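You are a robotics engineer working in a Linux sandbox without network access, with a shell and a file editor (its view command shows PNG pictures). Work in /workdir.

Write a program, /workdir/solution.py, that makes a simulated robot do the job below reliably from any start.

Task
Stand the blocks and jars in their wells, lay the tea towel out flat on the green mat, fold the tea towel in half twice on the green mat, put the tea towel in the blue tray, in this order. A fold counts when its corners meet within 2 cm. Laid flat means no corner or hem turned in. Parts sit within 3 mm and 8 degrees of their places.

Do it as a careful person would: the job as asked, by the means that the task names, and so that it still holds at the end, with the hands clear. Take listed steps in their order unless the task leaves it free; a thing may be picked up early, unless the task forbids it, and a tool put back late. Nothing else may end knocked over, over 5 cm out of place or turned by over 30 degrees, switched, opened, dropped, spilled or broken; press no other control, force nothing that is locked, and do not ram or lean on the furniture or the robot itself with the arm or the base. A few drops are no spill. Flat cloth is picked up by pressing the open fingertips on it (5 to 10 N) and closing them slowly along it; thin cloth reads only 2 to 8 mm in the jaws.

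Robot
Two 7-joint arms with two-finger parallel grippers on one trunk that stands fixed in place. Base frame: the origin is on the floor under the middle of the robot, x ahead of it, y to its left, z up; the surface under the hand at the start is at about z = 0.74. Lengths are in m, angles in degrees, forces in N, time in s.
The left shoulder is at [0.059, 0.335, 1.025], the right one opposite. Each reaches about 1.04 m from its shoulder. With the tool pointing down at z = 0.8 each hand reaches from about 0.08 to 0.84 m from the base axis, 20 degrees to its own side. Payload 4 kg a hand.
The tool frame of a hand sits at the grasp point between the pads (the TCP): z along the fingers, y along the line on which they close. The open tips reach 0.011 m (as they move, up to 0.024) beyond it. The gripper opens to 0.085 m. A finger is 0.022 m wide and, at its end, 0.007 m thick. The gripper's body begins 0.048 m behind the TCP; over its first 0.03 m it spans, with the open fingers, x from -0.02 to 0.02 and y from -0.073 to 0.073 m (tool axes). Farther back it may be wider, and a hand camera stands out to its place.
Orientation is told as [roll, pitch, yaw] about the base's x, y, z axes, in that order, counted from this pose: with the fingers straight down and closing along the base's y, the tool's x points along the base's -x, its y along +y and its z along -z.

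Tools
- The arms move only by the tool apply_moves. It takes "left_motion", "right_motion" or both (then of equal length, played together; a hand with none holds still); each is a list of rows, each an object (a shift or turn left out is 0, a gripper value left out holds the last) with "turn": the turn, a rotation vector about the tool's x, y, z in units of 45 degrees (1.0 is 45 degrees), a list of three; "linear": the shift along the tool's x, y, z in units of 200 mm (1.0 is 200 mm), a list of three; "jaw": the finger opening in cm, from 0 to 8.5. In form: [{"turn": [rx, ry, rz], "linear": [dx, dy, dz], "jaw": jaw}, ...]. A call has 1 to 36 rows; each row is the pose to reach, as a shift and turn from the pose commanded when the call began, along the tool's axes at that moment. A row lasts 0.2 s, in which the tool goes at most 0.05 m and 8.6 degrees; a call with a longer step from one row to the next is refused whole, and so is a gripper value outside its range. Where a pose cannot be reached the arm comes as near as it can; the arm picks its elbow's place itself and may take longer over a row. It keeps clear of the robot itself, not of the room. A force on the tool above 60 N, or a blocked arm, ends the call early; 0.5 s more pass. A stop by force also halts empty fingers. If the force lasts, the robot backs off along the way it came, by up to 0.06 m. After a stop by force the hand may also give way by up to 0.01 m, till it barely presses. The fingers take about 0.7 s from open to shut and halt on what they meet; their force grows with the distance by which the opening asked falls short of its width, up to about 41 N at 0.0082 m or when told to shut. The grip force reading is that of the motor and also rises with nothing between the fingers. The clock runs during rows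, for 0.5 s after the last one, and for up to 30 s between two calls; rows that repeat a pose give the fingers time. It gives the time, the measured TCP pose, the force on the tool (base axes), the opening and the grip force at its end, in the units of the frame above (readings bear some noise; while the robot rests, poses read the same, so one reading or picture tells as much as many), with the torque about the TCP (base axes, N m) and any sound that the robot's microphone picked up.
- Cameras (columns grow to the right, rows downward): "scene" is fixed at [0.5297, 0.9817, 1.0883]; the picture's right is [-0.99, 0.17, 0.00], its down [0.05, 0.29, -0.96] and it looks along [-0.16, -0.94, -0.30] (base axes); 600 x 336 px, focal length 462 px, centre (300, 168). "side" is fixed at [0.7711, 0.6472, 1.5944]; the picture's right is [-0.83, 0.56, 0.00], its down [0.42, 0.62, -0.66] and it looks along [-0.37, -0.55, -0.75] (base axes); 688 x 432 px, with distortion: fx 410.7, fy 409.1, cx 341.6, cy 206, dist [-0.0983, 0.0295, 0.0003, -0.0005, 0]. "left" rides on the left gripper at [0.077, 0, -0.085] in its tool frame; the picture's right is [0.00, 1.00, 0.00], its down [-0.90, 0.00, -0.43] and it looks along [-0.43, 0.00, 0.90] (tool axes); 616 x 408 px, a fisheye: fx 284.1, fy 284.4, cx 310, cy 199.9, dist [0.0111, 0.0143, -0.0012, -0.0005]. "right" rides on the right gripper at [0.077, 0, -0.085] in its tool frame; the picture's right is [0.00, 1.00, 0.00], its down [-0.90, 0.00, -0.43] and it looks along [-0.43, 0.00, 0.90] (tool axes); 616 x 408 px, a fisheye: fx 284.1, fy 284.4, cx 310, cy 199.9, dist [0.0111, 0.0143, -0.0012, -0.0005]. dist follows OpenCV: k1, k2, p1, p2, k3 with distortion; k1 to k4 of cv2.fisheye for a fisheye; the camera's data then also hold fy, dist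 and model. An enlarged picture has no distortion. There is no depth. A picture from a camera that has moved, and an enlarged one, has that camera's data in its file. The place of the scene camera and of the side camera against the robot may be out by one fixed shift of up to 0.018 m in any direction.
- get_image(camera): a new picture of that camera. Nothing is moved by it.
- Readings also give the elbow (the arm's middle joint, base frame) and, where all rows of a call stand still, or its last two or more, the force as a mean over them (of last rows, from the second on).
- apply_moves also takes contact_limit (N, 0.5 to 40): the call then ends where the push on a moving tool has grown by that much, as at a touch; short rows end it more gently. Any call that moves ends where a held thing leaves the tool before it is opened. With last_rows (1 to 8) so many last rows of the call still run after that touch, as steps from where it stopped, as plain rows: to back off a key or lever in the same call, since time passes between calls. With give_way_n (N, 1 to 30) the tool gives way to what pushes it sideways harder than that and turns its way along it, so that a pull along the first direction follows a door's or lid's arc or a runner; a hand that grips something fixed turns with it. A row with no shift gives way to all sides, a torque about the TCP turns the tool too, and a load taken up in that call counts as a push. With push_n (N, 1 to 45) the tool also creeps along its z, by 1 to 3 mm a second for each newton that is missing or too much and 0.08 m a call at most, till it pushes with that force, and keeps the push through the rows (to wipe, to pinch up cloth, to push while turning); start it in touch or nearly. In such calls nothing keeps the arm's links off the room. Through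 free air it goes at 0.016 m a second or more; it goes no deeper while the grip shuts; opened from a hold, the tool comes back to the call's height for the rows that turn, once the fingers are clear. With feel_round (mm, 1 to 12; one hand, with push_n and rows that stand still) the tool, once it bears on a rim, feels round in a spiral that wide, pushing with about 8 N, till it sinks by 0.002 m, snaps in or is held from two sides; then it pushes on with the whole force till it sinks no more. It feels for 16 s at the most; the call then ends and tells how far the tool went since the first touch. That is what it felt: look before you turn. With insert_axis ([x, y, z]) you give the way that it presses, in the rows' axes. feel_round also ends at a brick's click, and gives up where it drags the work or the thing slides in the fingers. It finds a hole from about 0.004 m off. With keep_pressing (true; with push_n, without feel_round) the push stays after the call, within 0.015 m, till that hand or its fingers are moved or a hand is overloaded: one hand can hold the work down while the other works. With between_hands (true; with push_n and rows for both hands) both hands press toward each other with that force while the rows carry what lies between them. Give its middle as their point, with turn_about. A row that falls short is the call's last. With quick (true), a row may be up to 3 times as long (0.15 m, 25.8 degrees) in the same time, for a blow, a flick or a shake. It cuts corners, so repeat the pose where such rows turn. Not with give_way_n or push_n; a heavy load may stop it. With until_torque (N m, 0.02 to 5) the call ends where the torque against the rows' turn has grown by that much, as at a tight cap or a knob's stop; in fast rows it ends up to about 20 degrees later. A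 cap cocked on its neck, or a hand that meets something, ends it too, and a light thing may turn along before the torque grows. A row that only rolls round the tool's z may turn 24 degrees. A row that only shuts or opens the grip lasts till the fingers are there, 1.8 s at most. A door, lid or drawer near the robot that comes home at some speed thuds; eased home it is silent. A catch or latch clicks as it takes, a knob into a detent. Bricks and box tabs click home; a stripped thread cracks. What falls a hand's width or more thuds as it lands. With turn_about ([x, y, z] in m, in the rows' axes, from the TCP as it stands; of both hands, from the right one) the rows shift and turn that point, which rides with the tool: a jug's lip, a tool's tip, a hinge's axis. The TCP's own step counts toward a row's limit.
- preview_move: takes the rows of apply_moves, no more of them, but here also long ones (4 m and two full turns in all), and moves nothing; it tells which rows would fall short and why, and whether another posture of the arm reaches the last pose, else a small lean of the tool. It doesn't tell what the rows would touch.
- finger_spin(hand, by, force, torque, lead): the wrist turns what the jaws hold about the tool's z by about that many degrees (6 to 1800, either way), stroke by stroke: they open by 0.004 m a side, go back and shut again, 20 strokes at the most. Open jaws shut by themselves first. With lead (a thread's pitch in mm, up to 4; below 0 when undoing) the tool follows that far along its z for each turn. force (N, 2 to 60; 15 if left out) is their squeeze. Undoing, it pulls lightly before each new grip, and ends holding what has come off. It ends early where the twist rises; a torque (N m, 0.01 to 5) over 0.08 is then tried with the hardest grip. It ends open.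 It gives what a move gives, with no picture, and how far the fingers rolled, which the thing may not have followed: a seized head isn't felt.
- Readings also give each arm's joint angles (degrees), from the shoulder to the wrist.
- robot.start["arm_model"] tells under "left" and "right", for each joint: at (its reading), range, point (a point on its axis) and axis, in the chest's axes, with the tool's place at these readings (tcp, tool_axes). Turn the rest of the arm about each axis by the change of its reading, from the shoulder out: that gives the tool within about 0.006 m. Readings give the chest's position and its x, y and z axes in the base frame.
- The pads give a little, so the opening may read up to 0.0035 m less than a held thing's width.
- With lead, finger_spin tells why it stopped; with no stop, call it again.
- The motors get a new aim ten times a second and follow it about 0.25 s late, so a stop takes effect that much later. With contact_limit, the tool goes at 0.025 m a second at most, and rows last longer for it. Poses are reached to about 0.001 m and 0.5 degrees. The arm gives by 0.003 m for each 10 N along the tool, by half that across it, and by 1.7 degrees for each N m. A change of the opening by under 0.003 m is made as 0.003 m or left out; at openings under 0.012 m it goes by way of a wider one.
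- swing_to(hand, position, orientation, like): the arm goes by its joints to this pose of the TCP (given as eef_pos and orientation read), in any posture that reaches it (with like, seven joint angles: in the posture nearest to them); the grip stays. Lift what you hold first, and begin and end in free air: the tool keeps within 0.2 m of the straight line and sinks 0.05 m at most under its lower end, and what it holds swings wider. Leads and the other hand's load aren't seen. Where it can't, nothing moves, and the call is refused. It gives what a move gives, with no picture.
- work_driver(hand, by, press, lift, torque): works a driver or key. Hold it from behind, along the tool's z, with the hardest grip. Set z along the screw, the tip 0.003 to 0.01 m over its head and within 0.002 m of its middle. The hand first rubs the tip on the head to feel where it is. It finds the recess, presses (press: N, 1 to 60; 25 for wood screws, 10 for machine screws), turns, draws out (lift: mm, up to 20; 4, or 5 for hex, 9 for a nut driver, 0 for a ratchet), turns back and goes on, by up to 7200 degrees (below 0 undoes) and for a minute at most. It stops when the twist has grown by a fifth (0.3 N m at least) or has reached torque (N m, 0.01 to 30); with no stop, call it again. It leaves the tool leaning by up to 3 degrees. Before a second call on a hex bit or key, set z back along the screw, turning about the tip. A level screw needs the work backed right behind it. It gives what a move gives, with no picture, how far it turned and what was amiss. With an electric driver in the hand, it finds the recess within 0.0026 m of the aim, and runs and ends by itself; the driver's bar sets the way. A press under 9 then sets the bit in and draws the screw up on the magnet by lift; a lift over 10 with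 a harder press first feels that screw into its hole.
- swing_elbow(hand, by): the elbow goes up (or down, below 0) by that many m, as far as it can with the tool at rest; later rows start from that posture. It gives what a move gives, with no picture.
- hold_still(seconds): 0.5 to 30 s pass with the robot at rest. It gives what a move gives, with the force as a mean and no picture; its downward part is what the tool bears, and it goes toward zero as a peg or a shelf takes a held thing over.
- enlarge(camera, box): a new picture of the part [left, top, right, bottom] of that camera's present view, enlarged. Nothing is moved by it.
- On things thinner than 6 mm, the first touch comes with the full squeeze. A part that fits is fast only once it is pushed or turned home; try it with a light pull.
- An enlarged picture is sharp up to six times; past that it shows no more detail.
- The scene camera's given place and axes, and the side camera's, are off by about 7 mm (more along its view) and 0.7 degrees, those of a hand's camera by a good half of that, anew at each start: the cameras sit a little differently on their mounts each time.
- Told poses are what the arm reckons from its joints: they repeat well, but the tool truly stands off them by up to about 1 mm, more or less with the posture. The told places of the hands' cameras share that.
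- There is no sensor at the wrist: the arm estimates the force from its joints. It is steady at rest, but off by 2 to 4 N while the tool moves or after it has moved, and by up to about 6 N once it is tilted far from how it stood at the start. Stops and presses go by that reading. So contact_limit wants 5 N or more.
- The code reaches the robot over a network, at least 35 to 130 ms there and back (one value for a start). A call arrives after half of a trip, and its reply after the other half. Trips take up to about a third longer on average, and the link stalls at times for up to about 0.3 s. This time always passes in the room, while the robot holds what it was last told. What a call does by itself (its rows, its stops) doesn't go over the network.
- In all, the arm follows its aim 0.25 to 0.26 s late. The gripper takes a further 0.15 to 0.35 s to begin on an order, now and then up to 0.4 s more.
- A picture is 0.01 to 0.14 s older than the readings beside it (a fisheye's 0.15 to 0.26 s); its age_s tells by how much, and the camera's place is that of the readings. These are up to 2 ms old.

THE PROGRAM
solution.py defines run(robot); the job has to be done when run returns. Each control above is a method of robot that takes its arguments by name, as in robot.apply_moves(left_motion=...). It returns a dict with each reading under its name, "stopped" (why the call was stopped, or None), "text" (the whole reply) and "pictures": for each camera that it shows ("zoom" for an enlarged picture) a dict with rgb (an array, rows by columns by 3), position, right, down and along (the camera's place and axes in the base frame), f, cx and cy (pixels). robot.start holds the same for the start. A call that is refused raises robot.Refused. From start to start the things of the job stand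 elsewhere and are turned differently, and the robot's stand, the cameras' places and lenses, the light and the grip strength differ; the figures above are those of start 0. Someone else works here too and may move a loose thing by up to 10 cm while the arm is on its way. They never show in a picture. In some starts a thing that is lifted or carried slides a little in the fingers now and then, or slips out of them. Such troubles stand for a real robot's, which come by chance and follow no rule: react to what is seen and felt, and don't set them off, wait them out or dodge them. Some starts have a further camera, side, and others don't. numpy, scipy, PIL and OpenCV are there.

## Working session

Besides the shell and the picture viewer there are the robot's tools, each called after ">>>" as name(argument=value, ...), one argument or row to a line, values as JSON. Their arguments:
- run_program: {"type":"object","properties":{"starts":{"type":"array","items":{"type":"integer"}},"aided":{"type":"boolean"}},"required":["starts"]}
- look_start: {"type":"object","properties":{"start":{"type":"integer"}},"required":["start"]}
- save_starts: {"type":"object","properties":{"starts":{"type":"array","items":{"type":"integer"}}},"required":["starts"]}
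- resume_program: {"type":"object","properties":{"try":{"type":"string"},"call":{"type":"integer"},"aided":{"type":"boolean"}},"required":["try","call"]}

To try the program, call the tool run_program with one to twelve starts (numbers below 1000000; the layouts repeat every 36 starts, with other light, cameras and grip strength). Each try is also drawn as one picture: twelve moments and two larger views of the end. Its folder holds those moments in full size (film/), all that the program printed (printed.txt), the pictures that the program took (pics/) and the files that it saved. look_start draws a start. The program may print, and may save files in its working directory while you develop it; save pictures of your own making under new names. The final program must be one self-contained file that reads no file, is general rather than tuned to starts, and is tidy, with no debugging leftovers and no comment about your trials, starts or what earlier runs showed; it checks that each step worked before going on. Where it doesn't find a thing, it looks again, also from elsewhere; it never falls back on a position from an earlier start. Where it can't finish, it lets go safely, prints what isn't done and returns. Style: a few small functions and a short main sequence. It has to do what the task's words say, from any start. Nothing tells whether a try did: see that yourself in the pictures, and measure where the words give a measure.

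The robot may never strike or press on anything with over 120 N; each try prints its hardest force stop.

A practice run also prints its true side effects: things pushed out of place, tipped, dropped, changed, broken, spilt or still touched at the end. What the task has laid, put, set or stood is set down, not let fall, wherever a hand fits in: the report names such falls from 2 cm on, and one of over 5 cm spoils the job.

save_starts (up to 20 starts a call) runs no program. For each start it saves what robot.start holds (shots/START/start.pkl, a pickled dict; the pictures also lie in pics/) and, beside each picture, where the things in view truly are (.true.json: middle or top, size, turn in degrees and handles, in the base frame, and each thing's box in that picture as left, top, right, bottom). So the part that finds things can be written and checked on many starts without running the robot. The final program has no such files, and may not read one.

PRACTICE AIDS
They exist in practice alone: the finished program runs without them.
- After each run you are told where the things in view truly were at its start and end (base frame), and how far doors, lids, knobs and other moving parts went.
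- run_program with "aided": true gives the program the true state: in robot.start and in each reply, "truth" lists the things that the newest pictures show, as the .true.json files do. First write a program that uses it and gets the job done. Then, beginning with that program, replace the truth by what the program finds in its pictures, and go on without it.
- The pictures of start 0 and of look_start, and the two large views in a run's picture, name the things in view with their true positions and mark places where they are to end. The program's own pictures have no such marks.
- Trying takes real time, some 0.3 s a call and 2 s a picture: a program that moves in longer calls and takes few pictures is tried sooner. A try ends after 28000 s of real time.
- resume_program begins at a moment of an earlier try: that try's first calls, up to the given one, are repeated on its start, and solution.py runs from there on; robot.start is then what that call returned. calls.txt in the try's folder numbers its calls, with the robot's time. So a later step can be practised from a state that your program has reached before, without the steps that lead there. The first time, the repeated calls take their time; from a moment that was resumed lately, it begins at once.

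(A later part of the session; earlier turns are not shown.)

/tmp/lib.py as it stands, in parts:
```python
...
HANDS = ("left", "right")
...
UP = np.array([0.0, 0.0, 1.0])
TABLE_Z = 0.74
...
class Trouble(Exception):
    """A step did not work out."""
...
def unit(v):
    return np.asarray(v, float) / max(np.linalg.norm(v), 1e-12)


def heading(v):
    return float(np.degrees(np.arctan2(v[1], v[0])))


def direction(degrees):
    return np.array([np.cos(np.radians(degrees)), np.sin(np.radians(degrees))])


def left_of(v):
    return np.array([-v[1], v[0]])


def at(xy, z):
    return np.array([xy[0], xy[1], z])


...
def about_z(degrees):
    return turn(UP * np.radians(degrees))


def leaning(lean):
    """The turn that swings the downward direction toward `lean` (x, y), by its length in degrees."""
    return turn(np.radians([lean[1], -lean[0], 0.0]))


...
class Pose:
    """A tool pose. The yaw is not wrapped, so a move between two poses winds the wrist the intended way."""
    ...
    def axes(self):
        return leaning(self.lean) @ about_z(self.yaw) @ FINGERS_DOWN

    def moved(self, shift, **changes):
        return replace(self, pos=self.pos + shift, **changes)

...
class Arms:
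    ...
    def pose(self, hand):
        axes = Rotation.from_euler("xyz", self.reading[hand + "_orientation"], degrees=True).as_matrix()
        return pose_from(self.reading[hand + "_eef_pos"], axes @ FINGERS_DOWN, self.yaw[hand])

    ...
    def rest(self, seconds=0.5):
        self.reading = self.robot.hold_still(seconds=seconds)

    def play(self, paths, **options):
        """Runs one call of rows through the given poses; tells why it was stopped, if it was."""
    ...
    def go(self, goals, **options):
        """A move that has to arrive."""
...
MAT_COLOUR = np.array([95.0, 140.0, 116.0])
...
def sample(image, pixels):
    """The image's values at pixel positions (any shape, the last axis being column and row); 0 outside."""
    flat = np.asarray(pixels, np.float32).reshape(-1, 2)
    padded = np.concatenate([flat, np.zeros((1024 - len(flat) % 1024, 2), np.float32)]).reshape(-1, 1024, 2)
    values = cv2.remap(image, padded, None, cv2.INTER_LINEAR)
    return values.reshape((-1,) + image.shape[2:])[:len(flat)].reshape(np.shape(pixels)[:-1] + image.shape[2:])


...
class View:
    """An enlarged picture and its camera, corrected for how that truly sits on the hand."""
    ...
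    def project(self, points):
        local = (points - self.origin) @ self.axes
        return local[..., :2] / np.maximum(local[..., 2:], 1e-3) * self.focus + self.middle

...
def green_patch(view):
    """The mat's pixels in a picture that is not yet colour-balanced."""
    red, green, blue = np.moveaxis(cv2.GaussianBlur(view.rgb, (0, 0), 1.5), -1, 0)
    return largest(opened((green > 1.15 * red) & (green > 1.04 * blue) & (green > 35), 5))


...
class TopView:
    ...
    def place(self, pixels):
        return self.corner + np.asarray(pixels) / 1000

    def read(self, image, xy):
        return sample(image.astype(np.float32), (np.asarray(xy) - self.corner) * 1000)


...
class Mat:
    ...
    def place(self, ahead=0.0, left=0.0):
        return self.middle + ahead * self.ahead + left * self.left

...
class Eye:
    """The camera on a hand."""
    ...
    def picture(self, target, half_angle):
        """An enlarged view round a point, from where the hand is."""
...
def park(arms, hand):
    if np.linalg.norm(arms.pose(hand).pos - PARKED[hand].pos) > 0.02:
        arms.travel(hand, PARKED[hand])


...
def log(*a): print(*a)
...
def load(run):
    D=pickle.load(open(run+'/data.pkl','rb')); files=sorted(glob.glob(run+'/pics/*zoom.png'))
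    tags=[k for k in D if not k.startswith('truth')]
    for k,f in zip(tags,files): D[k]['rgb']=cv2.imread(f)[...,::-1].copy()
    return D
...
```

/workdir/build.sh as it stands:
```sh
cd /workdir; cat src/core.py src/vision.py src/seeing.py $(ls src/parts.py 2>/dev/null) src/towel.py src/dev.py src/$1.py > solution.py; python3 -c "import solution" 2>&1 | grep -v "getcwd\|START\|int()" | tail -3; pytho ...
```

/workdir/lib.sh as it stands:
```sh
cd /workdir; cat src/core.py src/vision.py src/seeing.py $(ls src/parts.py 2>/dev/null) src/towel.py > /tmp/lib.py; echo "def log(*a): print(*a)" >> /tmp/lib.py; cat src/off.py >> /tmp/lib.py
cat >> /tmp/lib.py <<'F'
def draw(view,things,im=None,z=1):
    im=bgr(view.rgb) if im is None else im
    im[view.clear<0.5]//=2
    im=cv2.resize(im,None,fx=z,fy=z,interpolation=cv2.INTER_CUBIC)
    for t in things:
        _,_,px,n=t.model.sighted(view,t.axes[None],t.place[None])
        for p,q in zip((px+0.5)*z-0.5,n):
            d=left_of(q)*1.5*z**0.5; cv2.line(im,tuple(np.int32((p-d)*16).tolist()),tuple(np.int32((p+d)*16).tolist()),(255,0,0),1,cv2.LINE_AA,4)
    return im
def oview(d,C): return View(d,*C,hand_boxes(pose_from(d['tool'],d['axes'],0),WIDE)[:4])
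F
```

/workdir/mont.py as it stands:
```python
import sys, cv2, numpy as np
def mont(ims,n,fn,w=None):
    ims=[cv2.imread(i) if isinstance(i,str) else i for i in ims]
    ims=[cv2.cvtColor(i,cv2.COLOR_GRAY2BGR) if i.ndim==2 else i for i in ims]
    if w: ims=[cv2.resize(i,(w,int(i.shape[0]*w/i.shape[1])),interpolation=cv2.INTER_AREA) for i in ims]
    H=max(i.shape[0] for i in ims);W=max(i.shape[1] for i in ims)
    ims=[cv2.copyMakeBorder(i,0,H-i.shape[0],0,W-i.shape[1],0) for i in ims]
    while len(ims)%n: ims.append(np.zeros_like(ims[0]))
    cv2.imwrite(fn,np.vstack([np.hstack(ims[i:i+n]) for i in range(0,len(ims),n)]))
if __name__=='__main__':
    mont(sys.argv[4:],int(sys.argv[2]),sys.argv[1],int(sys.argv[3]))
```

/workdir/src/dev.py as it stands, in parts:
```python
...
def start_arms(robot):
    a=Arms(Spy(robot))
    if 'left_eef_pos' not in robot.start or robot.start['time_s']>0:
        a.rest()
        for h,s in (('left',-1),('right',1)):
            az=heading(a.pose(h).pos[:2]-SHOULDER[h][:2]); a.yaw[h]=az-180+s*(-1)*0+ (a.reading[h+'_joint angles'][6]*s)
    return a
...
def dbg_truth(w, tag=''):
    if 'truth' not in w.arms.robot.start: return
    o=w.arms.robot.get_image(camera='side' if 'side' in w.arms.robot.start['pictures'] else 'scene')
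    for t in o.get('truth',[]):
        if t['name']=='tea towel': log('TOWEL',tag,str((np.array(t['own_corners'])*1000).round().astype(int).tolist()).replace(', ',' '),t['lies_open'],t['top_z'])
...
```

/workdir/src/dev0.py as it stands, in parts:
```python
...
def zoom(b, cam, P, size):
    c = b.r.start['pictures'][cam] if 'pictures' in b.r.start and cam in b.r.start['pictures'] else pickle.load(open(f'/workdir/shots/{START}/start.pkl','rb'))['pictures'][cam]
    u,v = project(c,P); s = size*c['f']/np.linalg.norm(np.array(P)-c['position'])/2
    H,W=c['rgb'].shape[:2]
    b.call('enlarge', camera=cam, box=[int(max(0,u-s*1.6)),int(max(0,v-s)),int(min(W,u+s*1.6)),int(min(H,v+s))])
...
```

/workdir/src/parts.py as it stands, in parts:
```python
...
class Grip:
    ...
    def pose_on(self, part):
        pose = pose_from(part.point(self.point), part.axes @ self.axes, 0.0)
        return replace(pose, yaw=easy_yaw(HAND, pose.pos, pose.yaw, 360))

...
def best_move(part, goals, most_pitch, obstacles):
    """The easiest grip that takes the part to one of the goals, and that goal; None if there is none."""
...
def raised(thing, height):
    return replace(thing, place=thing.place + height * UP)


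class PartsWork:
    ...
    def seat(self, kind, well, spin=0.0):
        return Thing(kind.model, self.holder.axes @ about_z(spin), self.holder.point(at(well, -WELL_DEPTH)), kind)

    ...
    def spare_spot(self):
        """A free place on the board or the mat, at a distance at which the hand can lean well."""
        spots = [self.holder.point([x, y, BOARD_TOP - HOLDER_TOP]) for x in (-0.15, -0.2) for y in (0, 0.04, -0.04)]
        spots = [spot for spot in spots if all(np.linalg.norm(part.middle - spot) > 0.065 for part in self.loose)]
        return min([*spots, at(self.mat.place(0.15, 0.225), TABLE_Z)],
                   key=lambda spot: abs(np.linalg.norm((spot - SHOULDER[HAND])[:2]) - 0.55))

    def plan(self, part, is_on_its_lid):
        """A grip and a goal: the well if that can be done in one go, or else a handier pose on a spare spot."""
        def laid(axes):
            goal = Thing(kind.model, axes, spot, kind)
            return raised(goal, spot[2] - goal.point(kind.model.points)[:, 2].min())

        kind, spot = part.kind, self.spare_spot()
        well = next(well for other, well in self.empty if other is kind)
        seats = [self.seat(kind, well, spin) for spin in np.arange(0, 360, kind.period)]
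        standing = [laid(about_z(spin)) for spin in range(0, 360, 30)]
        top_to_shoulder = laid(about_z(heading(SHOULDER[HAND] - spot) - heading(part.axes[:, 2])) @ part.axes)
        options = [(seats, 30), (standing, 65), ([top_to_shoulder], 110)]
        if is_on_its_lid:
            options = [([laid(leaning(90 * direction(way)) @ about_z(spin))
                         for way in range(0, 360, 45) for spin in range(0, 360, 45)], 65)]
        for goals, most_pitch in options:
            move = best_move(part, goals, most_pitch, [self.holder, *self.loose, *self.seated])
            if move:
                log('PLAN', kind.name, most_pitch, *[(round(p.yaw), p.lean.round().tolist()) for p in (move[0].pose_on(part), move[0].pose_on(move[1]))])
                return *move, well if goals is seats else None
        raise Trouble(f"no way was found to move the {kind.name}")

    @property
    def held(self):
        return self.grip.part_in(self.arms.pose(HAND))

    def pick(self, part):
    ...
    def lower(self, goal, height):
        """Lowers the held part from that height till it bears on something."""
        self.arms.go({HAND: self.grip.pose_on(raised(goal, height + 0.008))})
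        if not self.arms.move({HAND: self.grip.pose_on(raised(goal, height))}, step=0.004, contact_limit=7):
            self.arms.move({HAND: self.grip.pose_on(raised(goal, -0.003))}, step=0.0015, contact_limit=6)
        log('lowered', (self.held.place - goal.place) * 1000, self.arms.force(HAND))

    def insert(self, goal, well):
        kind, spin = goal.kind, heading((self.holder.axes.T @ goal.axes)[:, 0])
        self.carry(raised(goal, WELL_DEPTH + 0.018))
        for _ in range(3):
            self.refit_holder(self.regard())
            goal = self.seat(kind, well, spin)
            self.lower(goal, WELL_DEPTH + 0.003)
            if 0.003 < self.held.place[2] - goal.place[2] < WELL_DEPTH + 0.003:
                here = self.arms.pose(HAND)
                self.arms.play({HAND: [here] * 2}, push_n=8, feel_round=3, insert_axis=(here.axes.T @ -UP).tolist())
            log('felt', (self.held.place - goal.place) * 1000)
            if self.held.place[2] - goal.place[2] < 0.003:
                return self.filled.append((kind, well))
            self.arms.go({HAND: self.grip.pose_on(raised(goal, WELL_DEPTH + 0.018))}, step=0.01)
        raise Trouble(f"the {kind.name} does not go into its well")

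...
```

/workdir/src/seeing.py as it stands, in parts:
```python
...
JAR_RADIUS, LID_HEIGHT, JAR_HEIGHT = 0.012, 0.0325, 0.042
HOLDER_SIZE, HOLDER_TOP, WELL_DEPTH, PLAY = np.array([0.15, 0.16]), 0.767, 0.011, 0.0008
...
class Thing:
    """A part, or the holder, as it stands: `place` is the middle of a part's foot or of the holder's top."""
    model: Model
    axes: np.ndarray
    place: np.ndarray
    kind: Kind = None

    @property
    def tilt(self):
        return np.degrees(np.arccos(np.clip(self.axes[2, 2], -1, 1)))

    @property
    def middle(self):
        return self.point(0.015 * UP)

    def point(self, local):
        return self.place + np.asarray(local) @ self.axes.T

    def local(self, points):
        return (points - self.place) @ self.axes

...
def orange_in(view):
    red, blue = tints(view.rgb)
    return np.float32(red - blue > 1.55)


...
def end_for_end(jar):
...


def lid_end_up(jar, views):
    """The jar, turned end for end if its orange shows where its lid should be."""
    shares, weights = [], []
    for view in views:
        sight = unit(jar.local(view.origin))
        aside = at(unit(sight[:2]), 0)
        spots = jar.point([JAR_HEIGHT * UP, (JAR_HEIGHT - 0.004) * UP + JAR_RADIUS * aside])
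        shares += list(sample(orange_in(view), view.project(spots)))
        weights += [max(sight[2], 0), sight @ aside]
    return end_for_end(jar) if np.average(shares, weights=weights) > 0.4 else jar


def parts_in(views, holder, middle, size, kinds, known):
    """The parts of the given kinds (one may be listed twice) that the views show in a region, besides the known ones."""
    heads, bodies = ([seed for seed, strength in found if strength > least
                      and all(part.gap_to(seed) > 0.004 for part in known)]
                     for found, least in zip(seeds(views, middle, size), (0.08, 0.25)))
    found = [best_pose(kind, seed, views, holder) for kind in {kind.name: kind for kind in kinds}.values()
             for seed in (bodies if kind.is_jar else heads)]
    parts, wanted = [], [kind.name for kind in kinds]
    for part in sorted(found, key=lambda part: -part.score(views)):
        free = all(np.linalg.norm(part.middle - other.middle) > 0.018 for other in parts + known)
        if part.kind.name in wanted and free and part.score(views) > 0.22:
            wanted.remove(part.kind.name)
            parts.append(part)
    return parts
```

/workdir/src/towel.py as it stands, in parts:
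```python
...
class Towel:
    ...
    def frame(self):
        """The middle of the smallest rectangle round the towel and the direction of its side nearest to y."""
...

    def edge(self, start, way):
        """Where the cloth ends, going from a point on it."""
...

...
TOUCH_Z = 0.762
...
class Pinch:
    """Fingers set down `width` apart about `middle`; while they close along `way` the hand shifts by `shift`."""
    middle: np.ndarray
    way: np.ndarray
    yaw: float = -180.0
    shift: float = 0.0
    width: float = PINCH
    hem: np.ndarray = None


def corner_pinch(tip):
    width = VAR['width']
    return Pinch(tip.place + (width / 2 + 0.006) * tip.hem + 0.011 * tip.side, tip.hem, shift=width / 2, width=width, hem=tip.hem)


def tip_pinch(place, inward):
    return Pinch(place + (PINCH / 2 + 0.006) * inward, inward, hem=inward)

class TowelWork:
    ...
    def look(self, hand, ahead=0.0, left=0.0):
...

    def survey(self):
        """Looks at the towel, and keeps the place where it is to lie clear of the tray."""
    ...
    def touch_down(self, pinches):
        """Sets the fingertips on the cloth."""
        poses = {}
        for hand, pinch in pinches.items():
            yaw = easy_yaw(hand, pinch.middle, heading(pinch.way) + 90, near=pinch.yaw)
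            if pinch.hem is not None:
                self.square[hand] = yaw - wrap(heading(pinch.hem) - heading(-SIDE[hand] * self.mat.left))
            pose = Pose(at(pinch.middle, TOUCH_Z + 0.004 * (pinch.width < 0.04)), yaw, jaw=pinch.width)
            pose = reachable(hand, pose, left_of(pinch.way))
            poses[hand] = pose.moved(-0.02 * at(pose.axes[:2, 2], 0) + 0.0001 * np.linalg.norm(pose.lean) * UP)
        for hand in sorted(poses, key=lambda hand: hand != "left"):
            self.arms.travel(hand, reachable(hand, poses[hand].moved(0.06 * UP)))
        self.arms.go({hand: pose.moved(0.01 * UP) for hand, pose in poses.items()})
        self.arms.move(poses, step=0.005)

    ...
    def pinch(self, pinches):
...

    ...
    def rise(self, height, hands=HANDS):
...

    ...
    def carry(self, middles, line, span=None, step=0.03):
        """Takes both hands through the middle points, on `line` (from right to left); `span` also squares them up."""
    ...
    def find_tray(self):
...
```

```bash
cd /workdir; python3 - <<'E'
s=open('src/seeing.py').read()
old=s[s.index('def lid_end_up'):s.index('def parts_in')]
new='''def lid_end_up(jar, views):
    """The jar, turned end for end if its orange shows at the wrong end."""
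    wrong = 0.0
    for view, end in product(views, (1, -1)):
        sight = unit(jar.local(view.origin))
        aside, cap = at(unit(sight[:2]), 0), JAR_HEIGHT * UP * (end > 0)
        orange = sample(orange_in(view), view.project(jar.point([cap, cap - 0.004 * end * UP + JAR_RADIUS * aside])))
        wrong += end * (orange - 0.4) @ [max(end * sight[2], 0), sight @ aside]
    return end_for_end(jar) if wrong > 0 else jar


'''
s=s.replace(old,new); open('src/seeing.py','w').write(s)
p=open('src/parts.py').read()
old=p[p.index('    def plan(self, part, is_on'):p.index('    @property\n    def held')]
new='''    def plan(self, part, is_on_its_lid):
        """A grip and a goal: the well if that can be done in one go, or else a handier pose on a spare spot."""
        def laid(axes):
            goal = Thing(kind.model, axes, spot, kind)
            return raised(goal, spot[2] - goal.point(kind.model.points)[:, 2].min())

        def options():
            if is_on_its_lid:
                yield [laid(leaning(90 * direction(way)) @ about_z(spin)) for way, spin in product(range(0, 360, 45), repeat=2)], 65
            else:
                yield from ((seats, 30), (standing, 65))
                turned = (laid(about_z(way - heading(part.axes[:, 2])) @ part.axes) for way in (90, -90, 135, -135, 45, -45, 180))
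                yield from (([goal], 110) for goal in turned if best_move(goal, standing, 65, obstacles))

        kind, spot, obstacles = part.kind, self.spare_spot(), [self.holder, *self.loose, *self.seated]
        well = next(well for other, well in self.empty if other is kind)
        seats = [self.seat(kind, well, spin) for spin in np.arange(0, 360, kind.period)]
        standing = [laid(about_z(spin)) for spin in range(0, 360, 30)]
        for goals, most_pitch in options():
            move = best_move(part, goals, most_pitch, obstacles)
            if move:
                log('PLAN', kind.name, most_pitch, *[(round(p.yaw), p.lean.round().tolist()) for p in (move[0].pose_on(part), move[0].pose_on(move[1]))])
                return *move, well if goals is seats else None
        raise Trouble(f"no way was found to move the {kind.name}")

'''
p=p.replace(old,new)
p=p.replace("raised(goal, -0.003))}, step=0.0015","raised(goal, -0.005))}, step=0.0015").replace("if 0.003 < self.held.place[2] - goal.place[2] < WELL_DEPTH + 0.003:","if 0.004 < self.held.place[2] - goal.place[2] < WELL_DEPTH + 0.004:").replace("if self.held.place[2] - goal.place[2] < 0.003:","if self.held.place[2] - goal.place[2] < 0.004:")
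open('src/parts.py','w').write(p)
E
bash lib.sh; sed -i 's/^for f in sorted(glob.glob(.runs\/021\*\/p\*_held.*/for f in []:/' /tmp/e.py; python3 /tmp/e.py & timeout 550 python3 /tmp/d.py; wait
```

```text
0 5 5 | 0 14 14 | 0 1 1 | 0 1 1 | 0 1 1 | 90 88 88 | 0 1 1 | 0 1 1 | 0 1 1 | 0 1 1 | 0 1 1 | 0 1 1 | 90 89 89 | 0 1 1 | 0 1 1 | 90 92 92 | 90 85 85 | 90 90 90 | 90 90 90 | 90 85 85 | 180 178 178 | 0 1 1 | 0 1 1 | 0 0 0 | 0 0 0 | 0 0 0 | 0 0 0 | 0 0 0 | 0 0 0 | 180 180 180 | 0 0 0 | 0 0 0 | 
ink jar 0.403 0.02 [0.553 0.245 0.74 ] ['SW', 'SW', 'SW', 'LSW', 'LSW', 'SW', 'LSW'] 31
ink jar 0.403 0.17 [0.553 0.395 0.74 ] ['LSW', 'SW', 'SW', 'LSW', 'LSW', 'SW', 'LSW'] 36
ink jar 0.5 0.07 [0.65  0.295 0.74 ] ['SW', 'SW', 'SW', 'LSW', 'SW', 'SW', 'LSW'] 30
ink jar 0.603 0.02 [0.548 0.435 0.749] ['SW', 'SW', 'SW', 'LSW', 'SW', 'SW', 'LSW'] 32
ink jar 0.603 0.17 [0.548 0.585 0.749] ['SW', 'SW', 'SW', 'W', 'W', 'SW', 'LSW'] 28
three-sided block 0.403 0.02 [0.553 0.245 0.74 ] ['SW', 'SW', 'SW', 'LSW', 'LSW', 'SW'] 17
three-sided block 0.403 0.17 [0.553 0.395 0.74 ] ['LSW', 'SW', 'SW', 'LSW', 'LSW', 'SW'] 22
three-sided block 0.5 0.07 [0.65  0.295 0.74 ] ['SW', 'SW', 'SW', 'LSW', 'SW', 'SW'] 12
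three-sided block 0.603 0.02 [0.548 0.435 0.749] ['SW', 'SW', 'SW', 'LSW', 'SW', 'SW'] 11
three-sided block 0.603 0.17 [0.548 0.585 0.749] ['SW', 'SW', 'SW', 'W', 'SW', 'SW'] 8
oblong block 0.403 0.02 [0.553 0.245 0.74 ] ['SW', 'SW', 'SW', 'LSW', 'LSW', 'SW'] 14
oblong block 0.403 0.17 [0.553 0.395 0.74 ] ['SW', 'SW', 'SW', 'SW', 'LSW', 'SW'] 11
oblong block 0.5 0.07 [0.65  0.295 0.74 ] ['SW', 'SW', 'SW', 'LSW', 'W', 'SW'] 9
oblong block 0.603 0.02 [0.548 0.435 0.749] ['SW', 'SW', 'SW', 'SW', 'SW', 'SW'] 7
oblong block 0.603 0.17 [0.548 0.585 0.749] ['SW', 'SW', 'SW', 'W', 'SW', 'SW'] 5
```

```bash
cd /workdir; python3 mont.py v/m.png 7 280 runs/021_start39/t{042,058,077,089,105,125,141}.jpg runs/021_start39/t{161,178}.jpg runs/021_start74/t{030,046,063,080,092}.jpg runs/021_start74/t{108,128,144,165,181}.jpg runs/021_start94/t{030,046,063,075,091,116,128,144,162,178,190,206}.jpg
```

```text
(no output)
```

View /workdir/v/m.png

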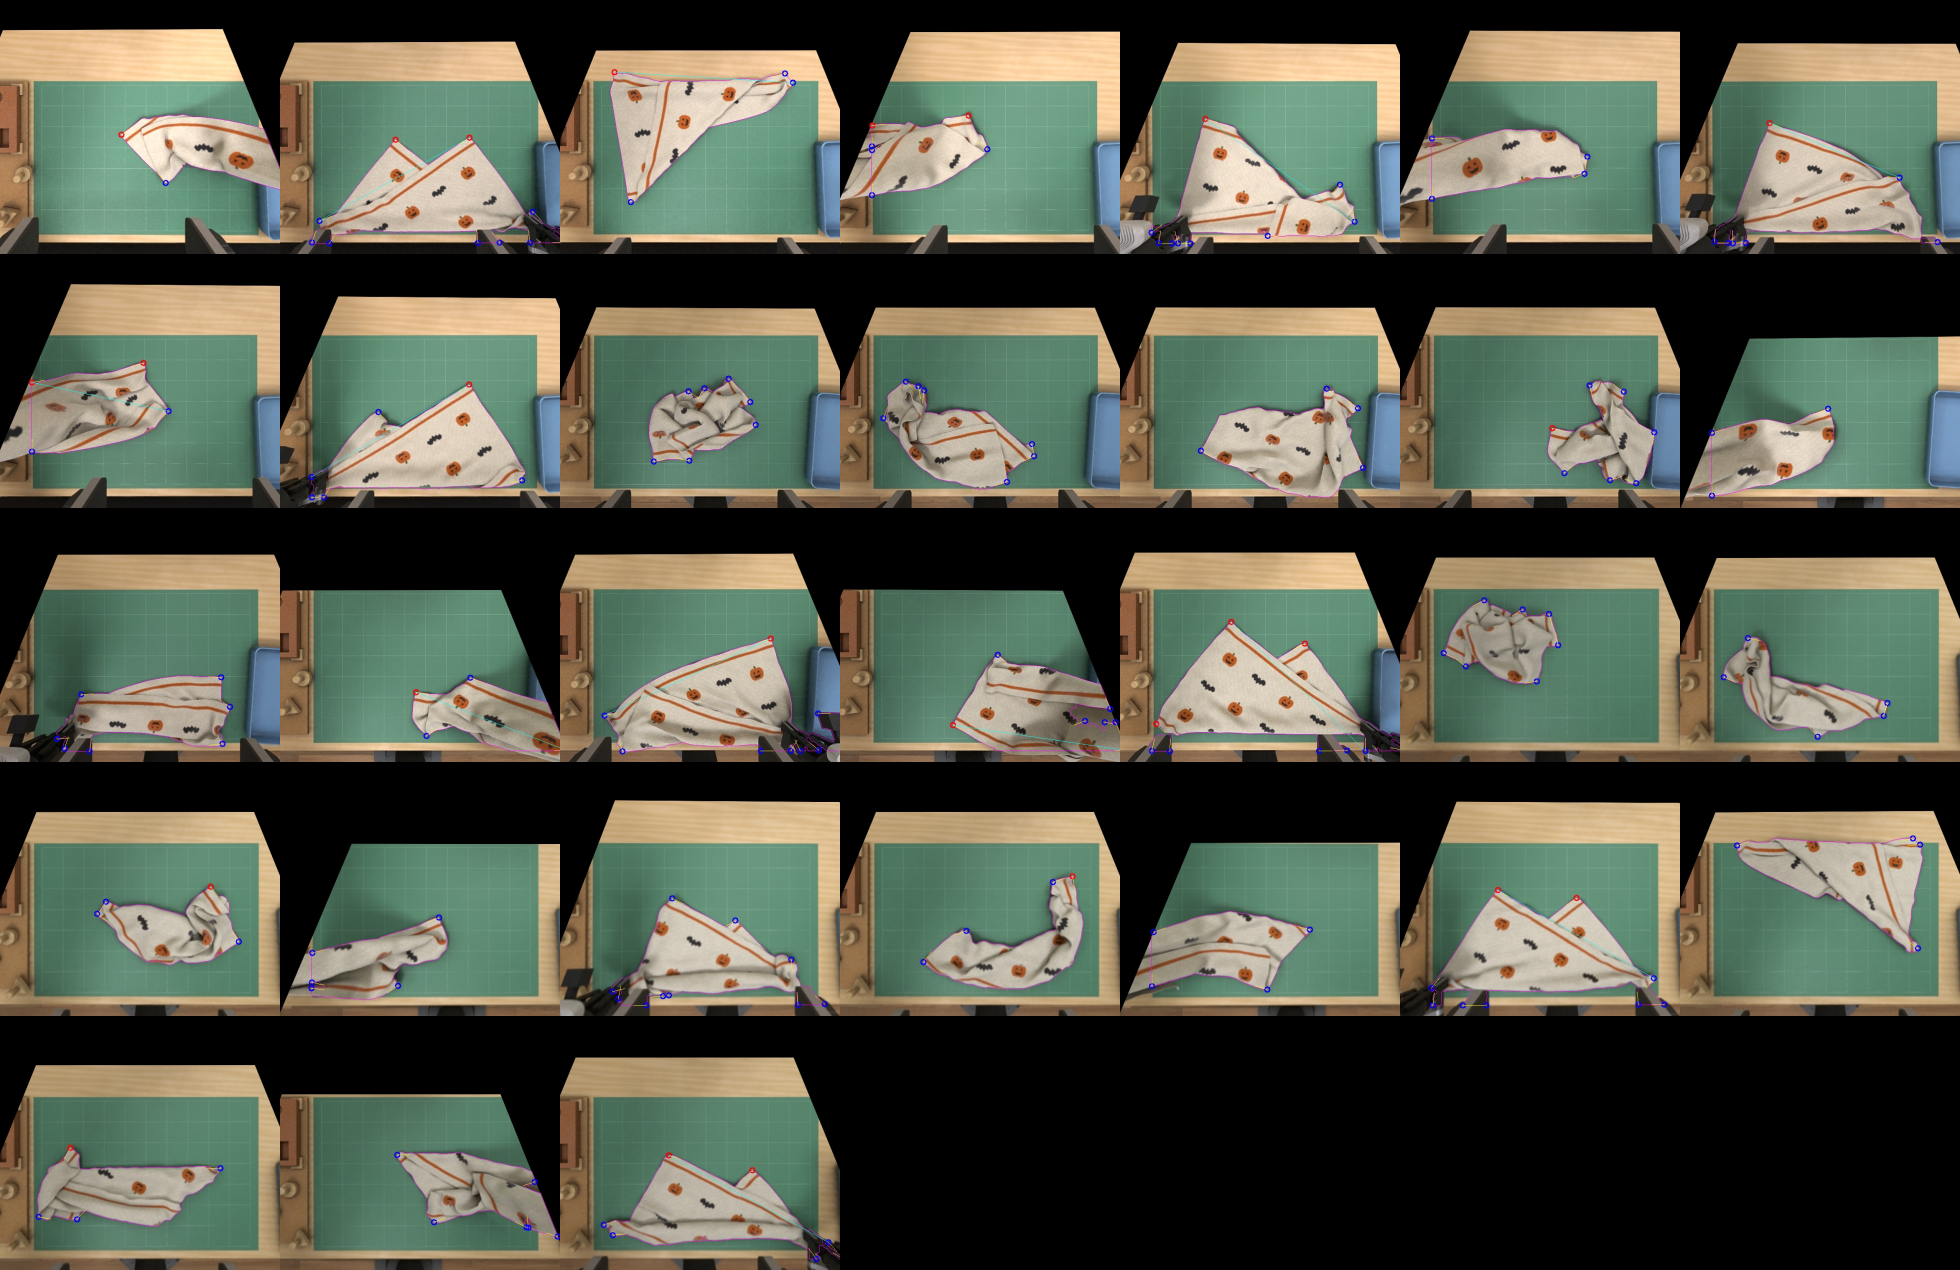

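```bash
cd /workdir; python3 - <<'E'
t=open('src/towel.py').read()
t=t.replace('''    hem: np.ndarray = None


def corner_pinch''','''    hem: np.ndarray = None
    tilt: float = 0.0


def edge_pinch(place, inward, yaw, tilt, depth=0.036, width=0.045):
    """One finger pins the layers down while the other, from beside their edge, sweeps them up against it."""
    return Pinch(place + (depth - width / 2) * inward, inward, yaw, width / 2, width, tilt=tilt)


def corner_pinch''')
t=t.replace('''            pose = Pose(at(pinch.middle, TOUCH_Z + 0.004 * (pinch.width < 0.04)), yaw, jaw=pinch.width)
''','''            pose = Pose(at(pinch.middle, TOUCH_Z + 0.004 * (pinch.width < 0.04 or pinch.tilt > 0)), yaw, pinch.way * pinch.tilt, pinch.width)
''')
open('src/towel.py','w').write(t)
E
cat >> src/dev.py <<'E'
def resumed(robot, r):
    import re, glob, json
    r='/workdir/runs/'+r; L=open(r+'/log.txt').read(); cals=re.findall(r'CAL (\[.*?\]) (\[.*?\])',L); b=eval(cals[0][1]); mat=Mat(np.array(b[3:5]),b[5])
    arms=start_arms(robot); robot.start['pictures']=dict(robot.start.get('pictures') or {})
    eyes={}; Z=sorted(glob.glob(r+'/pics/*zoom.png'))
    for h,(a,b),z in zip(HANDS,cals,(Z[0],Z[8])):
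        o=arms.robot.get_image(camera=h); robot.start['pictures'][h]=o['pictures'][h]
        e=eyes[h]=Eye(arms,h); e.mount=np.r_[np.radians(eval(a)),eval(b)[:3]]
        d={k:np.array(v) if isinstance(v,list) else v for k,v in json.load(open(z[:-4]+'.json')).items()}; d['rgb']=cv2.imread(z)[...,::-1].copy(); v=View(d); e.gain=MAT_COLOUR/np.median(v.rgb[green_patch(v)],0)
    if 'truth' in o: robot.start['truth']=o['truth']
    return arms,eyes,mat
RUN=int(os.path.basename(os.getcwd())[:3])
E
cat > src/e8.py <<'E'
VARS=[dict(side=1,tilt=8,depth=0.036,width=0.045),dict(side=1,tilt=0.01,depth=0.036,width=0.045),dict(side=-1,tilt=8,depth=0.036,width=0.045),dict(side=1,tilt=12,depth=0.028,width=0.04)]
VAR=VARS[RUN%4]
def transfer(self):
    tray, line = self.find_tray()
    towel = self.survey()
    middle, along = towel.frame()
    inward = left_of(along)*VAR['side']
    pinches = {}
    for hand, outward, yaw in (("left", along, -90), ("right", -along, -270)):
        spot = towel.edge(towel.edge(middle, outward) - 0.016 * outward, -inward)
        pinches[hand] = edge_pinch(spot, inward, yaw, VAR['tilt'], VAR['depth'], VAR['width'])
    self.pinch(pinches)
    dbg_truth(self,'pinched'); self.eyes['left'].picture(self.arms.pose('left').pos-0.02*UP,25); self.eyes['right'].picture(self.arms.pose('right').pos-0.02*UP,25)
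    self.arms.go({h:replace(self.arms.pose(h).moved(0.17*UP),lean=np.zeros(2)) for h in HANDS},step=0.025)
    dbg_truth(self,'lifted'); self.eyes['left'].picture(self.arms.pose('left').pos-0.05*UP,35)
    way=-left_of(line)*VAR['side']; L=0.158-VAR['depth']; start=tray-0.085*way; end=start+(L+0.012)*way
    self.carry([at(start,0.77+L+0.05)],line); self.arms.rest(1.0)
    self.carry([at(start,0.772+L+0.012),*np.linspace(at(start+0.01*way,0.772+L),at(end,0.776),6)],line,step=0.015)
    dbg_truth(self,'laid')
    self.arms.play({h:[self.arms.pose(h).moved(at(way,0)*j/2,jaw=j) for j in (0.012,0.022,0.032,0.032)] for h in HANDS})
    dbg_truth(self,'opened')
    self.rise(0.08)
    park(self.arms, "right")
    self.eyes["left"].look(at(tray, TABLE_Z), -90, 0.33, 30, 25)
    dbg_truth(self,'end')
def run(robot):
    try:
        arms,eyes,mat=resumed(robot,'021_start49'); w=TowelWork(arms,eyes,mat); log(VAR); transfer(w)
    except Exception as e:
        import traceback; log(traceback.format_exc()[-700:])
E
./build.sh e8
```

```text
  File "<string>", line 1, in <module>
    import solution
  File "/workdir/solution.py", line 1728, in <module>
```

>>> resume_program(
  try="runs/021_start49",
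  call=213,
  aided=true,
)

```text
start 49: the program ran to its end; ended at 515 s after 34 calls; force stops 0; side effects: none; picture: runs/022_start49/film.png
truly, at the start (base frame, m): round printing block middle [0.468, 0.435, 0.769], turned -90.0 degrees; square printing block middle [0.378, 0.557, 0.769], turned -70.0 degrees; oblong printing block middle [0.473, 0.495, 0.769], turned -82.0 degrees; three-sided printing block middle [0.358, 0.422, 0.769], turned 108.0 degrees; six-sided printing block middle [0.45, 0.583, 0.769], turned 59.0 degrees; ink jar middle [0.418, 0.495, 0.77], turned -90.0 degrees; ink jar middle [0.365, 0.495, 0.77], turned -90.0 degrees; tea towel middle [0.472, 0.168, 0.759], its own corners [[0.498, 0.027, 0.741], [0.531, 0.187, 0.741], [0.402, 0.264, 0.741], [0.405, 0.152, 0.741]], 26% lying open; green mat top [0.503, 0.12, 0.74], turned -90.0 degrees; linen tray top [0.436, -0.293, 0.744], turned -87.0 degrees; printing set board middle [0.513, 0.495, 0.748], turned -90.0 degrees; printing block holder middle [0.598, 0.495, 0.758], turned -90.0 degrees
truly, at the end (base frame, m): round printing block middle [0.468, 0.435, 0.769], turned -90.0 degrees; square printing block middle [0.378, 0.557, 0.769], turned -70.0 degrees; oblong printing block middle [0.473, 0.495, 0.769], turned -82.0 degrees; three-sided printing block middle [0.358, 0.422, 0.769], turned 108.0 degrees; six-sided printing block middle [0.45, 0.583, 0.769], turned 59.0 degrees; ink jar middle [0.418, 0.495, 0.77], turned -90.0 degrees; ink jar middle [0.365, 0.495, 0.77], turned -90.0 degrees; tea towel middle [0.427, -0.286, 0.75], its own corners [[0.505, -0.181, 0.745], [0.479, -0.178, 0.745], [0.505, -0.169, 0.746], [0.509, -0.182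, 0.75]], 26% lying open; green mat top [0.503, 0.12, 0.74], turned -90.0 degrees; linen tray top [0.436, -0.293, 0.744], turned -87.0 degrees; blue tray middle [0.436, -0.293, 0.755], turned -87.0 degrees; purple t-shirt middle [0.51, -0.78, 0.762], its own corners (two of the hem, then the upper outer ends) [[0.459, -0.803, 0.743], [0.514, -0.774, 0.742], [0.542, -0.842, 0.741], [0.466, -0.665, 0.741]], the middle of its top edge [0.555, -0.745, 0.742], 22% lying open
```

```bash
cd /workdir; cat > sh.sh <<'E'
#!/bin/bash
# short log of run dirs
cd /workdir; for R in "$@"; do echo "--- $R"; grep -B1 "^TOWEL [a-z]\|^{\|Trace\|Error\|Trouble" $R/log.txt | grep -v "get_image\|^--" | cut -c1-200;  grep "mv" $R/log.txt | grep " w0.00" | head -2 | sed 's/ e\[[^]]*\]//g' | cut -c1-220; done
E
chmod +x sh.sh; ./sh.sh runs/022_start49; python3 mont.py v/m.png 3 500 $(ls runs/022_start49/pics/*zoom.png | tail -4) $(ls runs/022_start49/pics/*side.png | sed -n '2,3p')
```

```text
--- runs/022_start49
{'side': -1, 'tilt': 8, 'depth': 0.036, 'width': 0.045}
TOWEL pinched [[529 190 742] [514 194 741] [526 197 745] [532 190 747]] 0.24 0.769
TOWEL lifted [[394 183 769] [387 181 773] [411 193 787] [400 183 772]] 0.07 0.929
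TOWEL laid [[507 -181 745] [482 -178 745] [508 -168 746] [512 -181 748]] 0.24 0.777
TOWEL opened [[504 -181 745] [479 -178 745] [505 -168 746] [509 -182 749]] 0.25 0.781
TOWEL end [[505 -181 745] [479 -178 745] [505 -169 746] [509 -182 750]] 0.26 0.782
# 14 mv 9s 489.6 l [0.3958 0.1712 0.7678] [8.2 -0.6 -87.9] F[-0.5 -2.6 8.1] w0.0044 g36 | r [0.4057 -0.0259 0.7673] [-7.9 -0.7 91.9] F[-1.4 0.6 7.7] w0.0048 g37  
# 18 mv 13s 492.1 l [0.3957 0.1713 0.9361] [-0.1 0.2 -87.9] F[0.2 -1.6 -0.5] w0.0044 g37 | r [0.4051 -0.0258 0.9336] [0.1 0.3 92.0] F[-0.1 1.6 -0.6] w0.0040 g36  ls: cannot access 'runs/022_start49/pics/*side.png': No such file or directory
```

View /workdir/v/m.png

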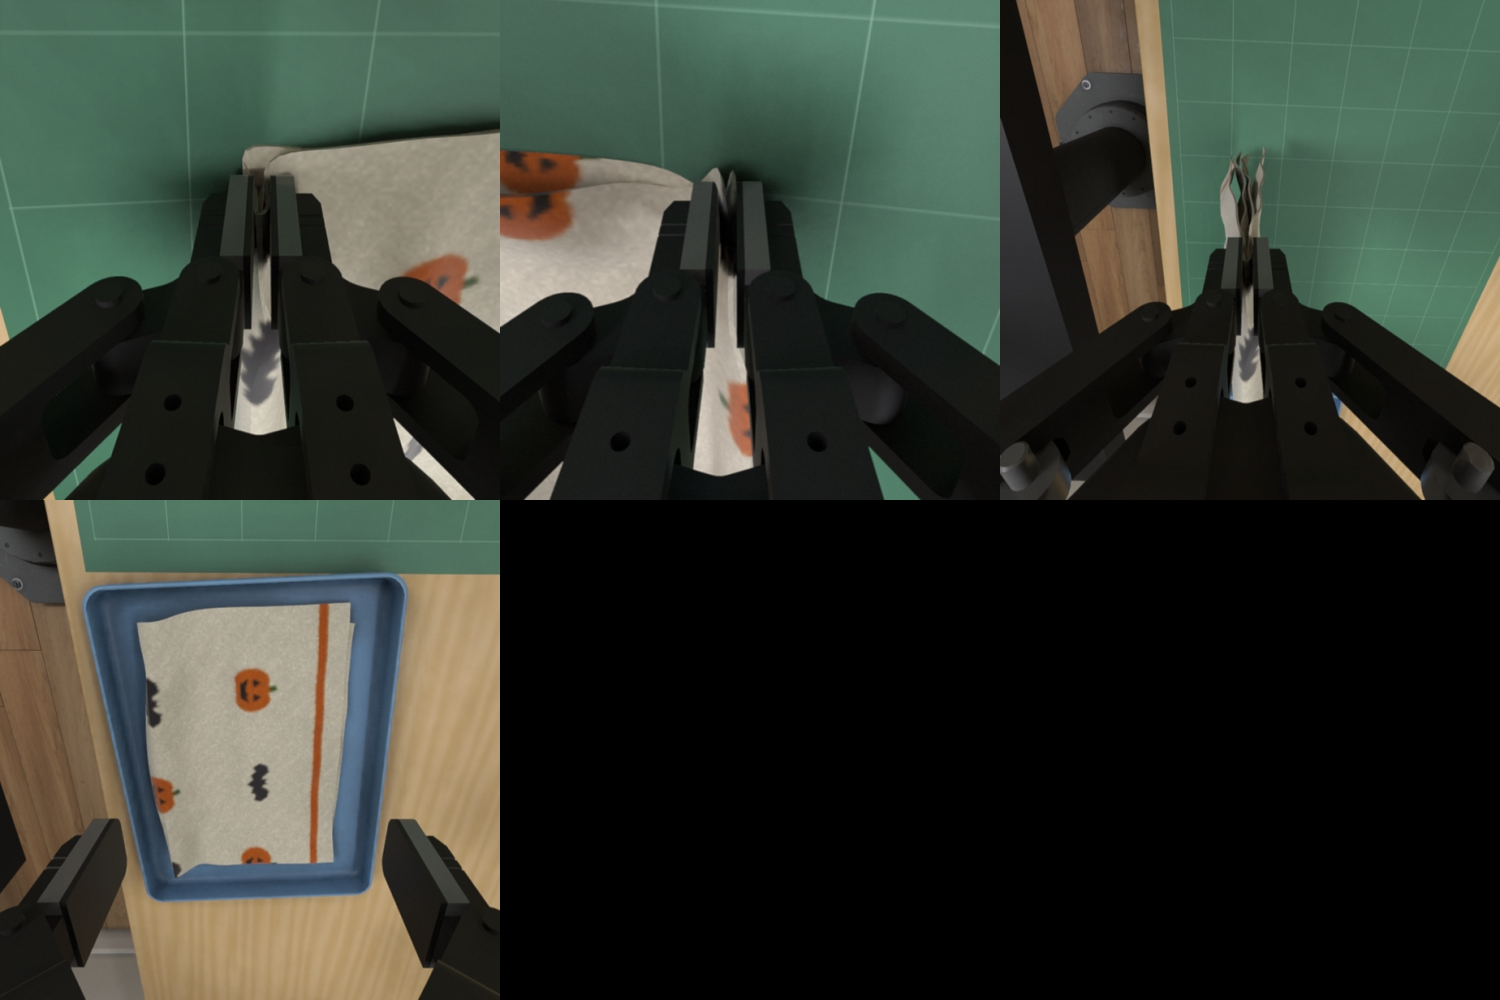

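>>> resume_program(
  try="runs/021_start49",
  call=213,
  aided=true,
)

```text
start 49: the program ran to its end; ended at 512 s after 34 calls; force stops 0; side effects: none; picture: runs/023_start49/film.png
truly, at the start (base frame, m): round printing block middle [0.468, 0.435, 0.769], turned -90.0 degrees; square printing block middle [0.378, 0.557, 0.769], turned -70.0 degrees; oblong printing block middle [0.473, 0.495, 0.769], turned -82.0 degrees; three-sided printing block middle [0.358, 0.422, 0.769], turned 108.0 degrees; six-sided printing block middle [0.45, 0.583, 0.769], turned 59.0 degrees; ink jar middle [0.418, 0.495, 0.77], turned -90.0 degrees; ink jar middle [0.365, 0.495, 0.77], turned -90.0 degrees; tea towel middle [0.472, 0.168, 0.759], its own corners [[0.498, 0.027, 0.741], [0.531, 0.187, 0.741], [0.402, 0.264, 0.741], [0.405, 0.152, 0.741]], 26% lying open; green mat top [0.503, 0.12, 0.74], turned -90.0 degrees; linen tray top [0.436, -0.293, 0.744], turned -87.0 degrees; printing set board middle [0.513, 0.495, 0.748], turned -90.0 degrees; printing block holder middle [0.598, 0.495, 0.758], turned -90.0 degrees
truly, at the end (base frame, m): round printing block middle [0.468, 0.435, 0.769], turned -90.0 degrees; square printing block middle [0.378, 0.557, 0.769], turned -70.0 degrees; oblong printing block middle [0.473, 0.495, 0.769], turned -82.0 degrees; three-sided printing block middle [0.358, 0.422, 0.769], turned 108.0 degrees; six-sided printing block middle [0.45, 0.583, 0.769], turned 59.0 degrees; ink jar middle [0.418, 0.495, 0.77], turned -90.0 degrees; ink jar middle [0.365, 0.495, 0.77], turned -90.0 degrees; tea towel middle [0.434, -0.314, 0.757], its own corners [[0.467, -0.354, 0.745], [0.461, -0.332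, 0.745], [0.512, -0.179, 0.748], [0.506, -0.179, 0.746]], 25% lying open; green mat top [0.503, 0.12, 0.74], turned -90.0 degrees; linen tray top [0.436, -0.293, 0.744], turned -87.0 degrees; blue tray middle [0.436, -0.293, 0.755], turned -87.0 degrees; purple t-shirt middle [0.51, -0.78, 0.762], its own corners (two of the hem, then the upper outer ends) [[0.459, -0.803, 0.743], [0.514, -0.774, 0.742], [0.542, -0.842, 0.741], [0.466, -0.665, 0.741]], the middle of its top edge [0.555, -0.745, 0.742], 22% lying open
```

>>> resume_program(
  try="runs/021_start49",
  call=213,
  aided=true,
)

```text
start 49: the program ran to its end; ended at 513 s after 34 calls; force stops 0; side effects: none; picture: runs/024_start49/film.png
truly, at the start (base frame, m): round printing block middle [0.468, 0.435, 0.769], turned -90.0 degrees; square printing block middle [0.378, 0.557, 0.769], turned -70.0 degrees; oblong printing block middle [0.473, 0.495, 0.769], turned -82.0 degrees; three-sided printing block middle [0.358, 0.422, 0.769], turned 108.0 degrees; six-sided printing block middle [0.45, 0.583, 0.769], turned 59.0 degrees; ink jar middle [0.418, 0.495, 0.77], turned -90.0 degrees; ink jar middle [0.365, 0.495, 0.77], turned -90.0 degrees; tea towel middle [0.472, 0.168, 0.759], its own corners [[0.498, 0.027, 0.741], [0.531, 0.187, 0.741], [0.402, 0.264, 0.741], [0.405, 0.152, 0.741]], 26% lying open; green mat top [0.503, 0.12, 0.74], turned -90.0 degrees; linen tray top [0.436, -0.293, 0.744], turned -87.0 degrees; printing set board middle [0.513, 0.495, 0.748], turned -90.0 degrees; printing block holder middle [0.598, 0.495, 0.758], turned -90.0 degrees
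truly, at the end (base frame, m): round printing block middle [0.468, 0.435, 0.769], turned -90.0 degrees; square printing block middle [0.378, 0.557, 0.769], turned -70.0 degrees; oblong printing block middle [0.473, 0.495, 0.769], turned -82.0 degrees; three-sided printing block middle [0.358, 0.422, 0.769], turned 108.0 degrees; six-sided printing block middle [0.45, 0.583, 0.769], turned 59.0 degrees; ink jar middle [0.418, 0.495, 0.77], turned -90.0 degrees; ink jar middle [0.365, 0.495, 0.77], turned -90.0 degrees; tea towel middle [0.431, -0.3, 0.752], its own corners [[0.495, -0.184, 0.752], [0.476, -0.312, 0.745], [0.505, -0.173, 0.758], [0.506, -0.182, 0.748]], 25% lying open; green mat top [0.503, 0.12, 0.74], turned -90.0 degrees; linen tray top [0.436, -0.293, 0.744], turned -87.0 degrees; blue tray middle [0.436, -0.293, 0.755], turned -87.0 degrees; purple t-shirt middle [0.51, -0.78, 0.762], its own corners (two of the hem, then the upper outer ends) [[0.459, -0.803, 0.743], [0.514, -0.774, 0.742], [0.542, -0.842, 0.741], [0.466, -0.665, 0.741]], the middle of its top edge [0.555, -0.745, 0.742], 22% lying open
```

```bash
cd /workdir; ./sh.sh runs/02[34]_start49; python3 mont.py v/m.png 4 480 $(ls runs/023_start49/pics/*zoom.png | tail -4) $(ls runs/024_start49/pics/*zoom.png | tail -4)
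```

```text
--- runs/023_start49
{'side': 1, 'tilt': 12, 'depth': 0.028, 'width': 0.04}
TOWEL pinched [[510 184 742] [498 190 740] [505 182 757] [505 178 754]] 0.24 0.768
TOWEL lifted [[605 13 743] [615 49 741] [508 183 924] [508 180 923]] 0.16 0.932
TOWEL laid [[463 -354 745] [459 -332 745] [488 -181 765] [489 -185 763]] 0.22 0.787
TOWEL opened [[467 -354 745] [461 -332 745] [512 -179 748] [506 -179 746]] 0.25 0.786
TOWEL end [[467 -354 745] [461 -332 745] [512 -179 748] [506 -179 746]] 0.25 0.786
# 14 mv 6s 487.7 l [0.508 0.1766 0.7679] [-11.8 -0.2 -88.0] F[1.1 1.3 6.2] w0.0024 g37 | r [0.5146 -0.0202 0.7681] [11.2 -0.3 92.0] F[2.1 2.6 7.1] w0.0032 g37  
# 18 mv 7s 490.0 l [0.5082 0.1777 0.9365] [-0.3 -0.3 -88.0] F[2.5 -1.7 0.6] w0.0020 g37 | r [0.5139 -0.022 0.9327] [0.7 0.3 92.2] F[0.0 2.8 -1.3] w0.0032 g37  
--- runs/024_start49
{'side': 1, 'tilt': 8, 'depth': 0.036, 'width': 0.045}
TOWEL pinched [[494 177 751] [509 188 742] [496 191 750] [495 182 744]] 0.23 0.772
TOWEL lifted [[495 178 920] [598 53 741] [497 192 918] [498 183 913]] 0.15 0.938
TOWEL laid [[479 -186 759] [471 -312 745] [481 -172 758] [481 -180 752]] 0.23 0.781
TOWEL opened [[495 -184 752] [476 -312 745] [505 -173 758] [506 -182 748]] 0.25 0.773
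TOWEL end [[495 -184 752] [476 -312 745] [505 -173 758] [506 -182 748]] 0.25 0.773
# 14 mv 23s 488.6 l [0.4971 0.1755 0.7676] [-8.3 0.3 -87.7] F[1.0 2.2 6.1] w0.0052 g37 | r [0.5031 -0.0228 0.7666] [8.0 0.1 91.9] F[-1.0 0.5 7.5] w0.0036 g15  
# 18 mv 16s 490.9 l [0.496 0.1768 0.9364] [-0.1 -0.1 -87.6] F[1.3 -0.7 1.9] w0.0052 g37 | r [0.5024 -0.0239 0.9322] [0.1 0.1 92.0] F[-0.2 1.6 -1.5] w0.0032 g14  
```

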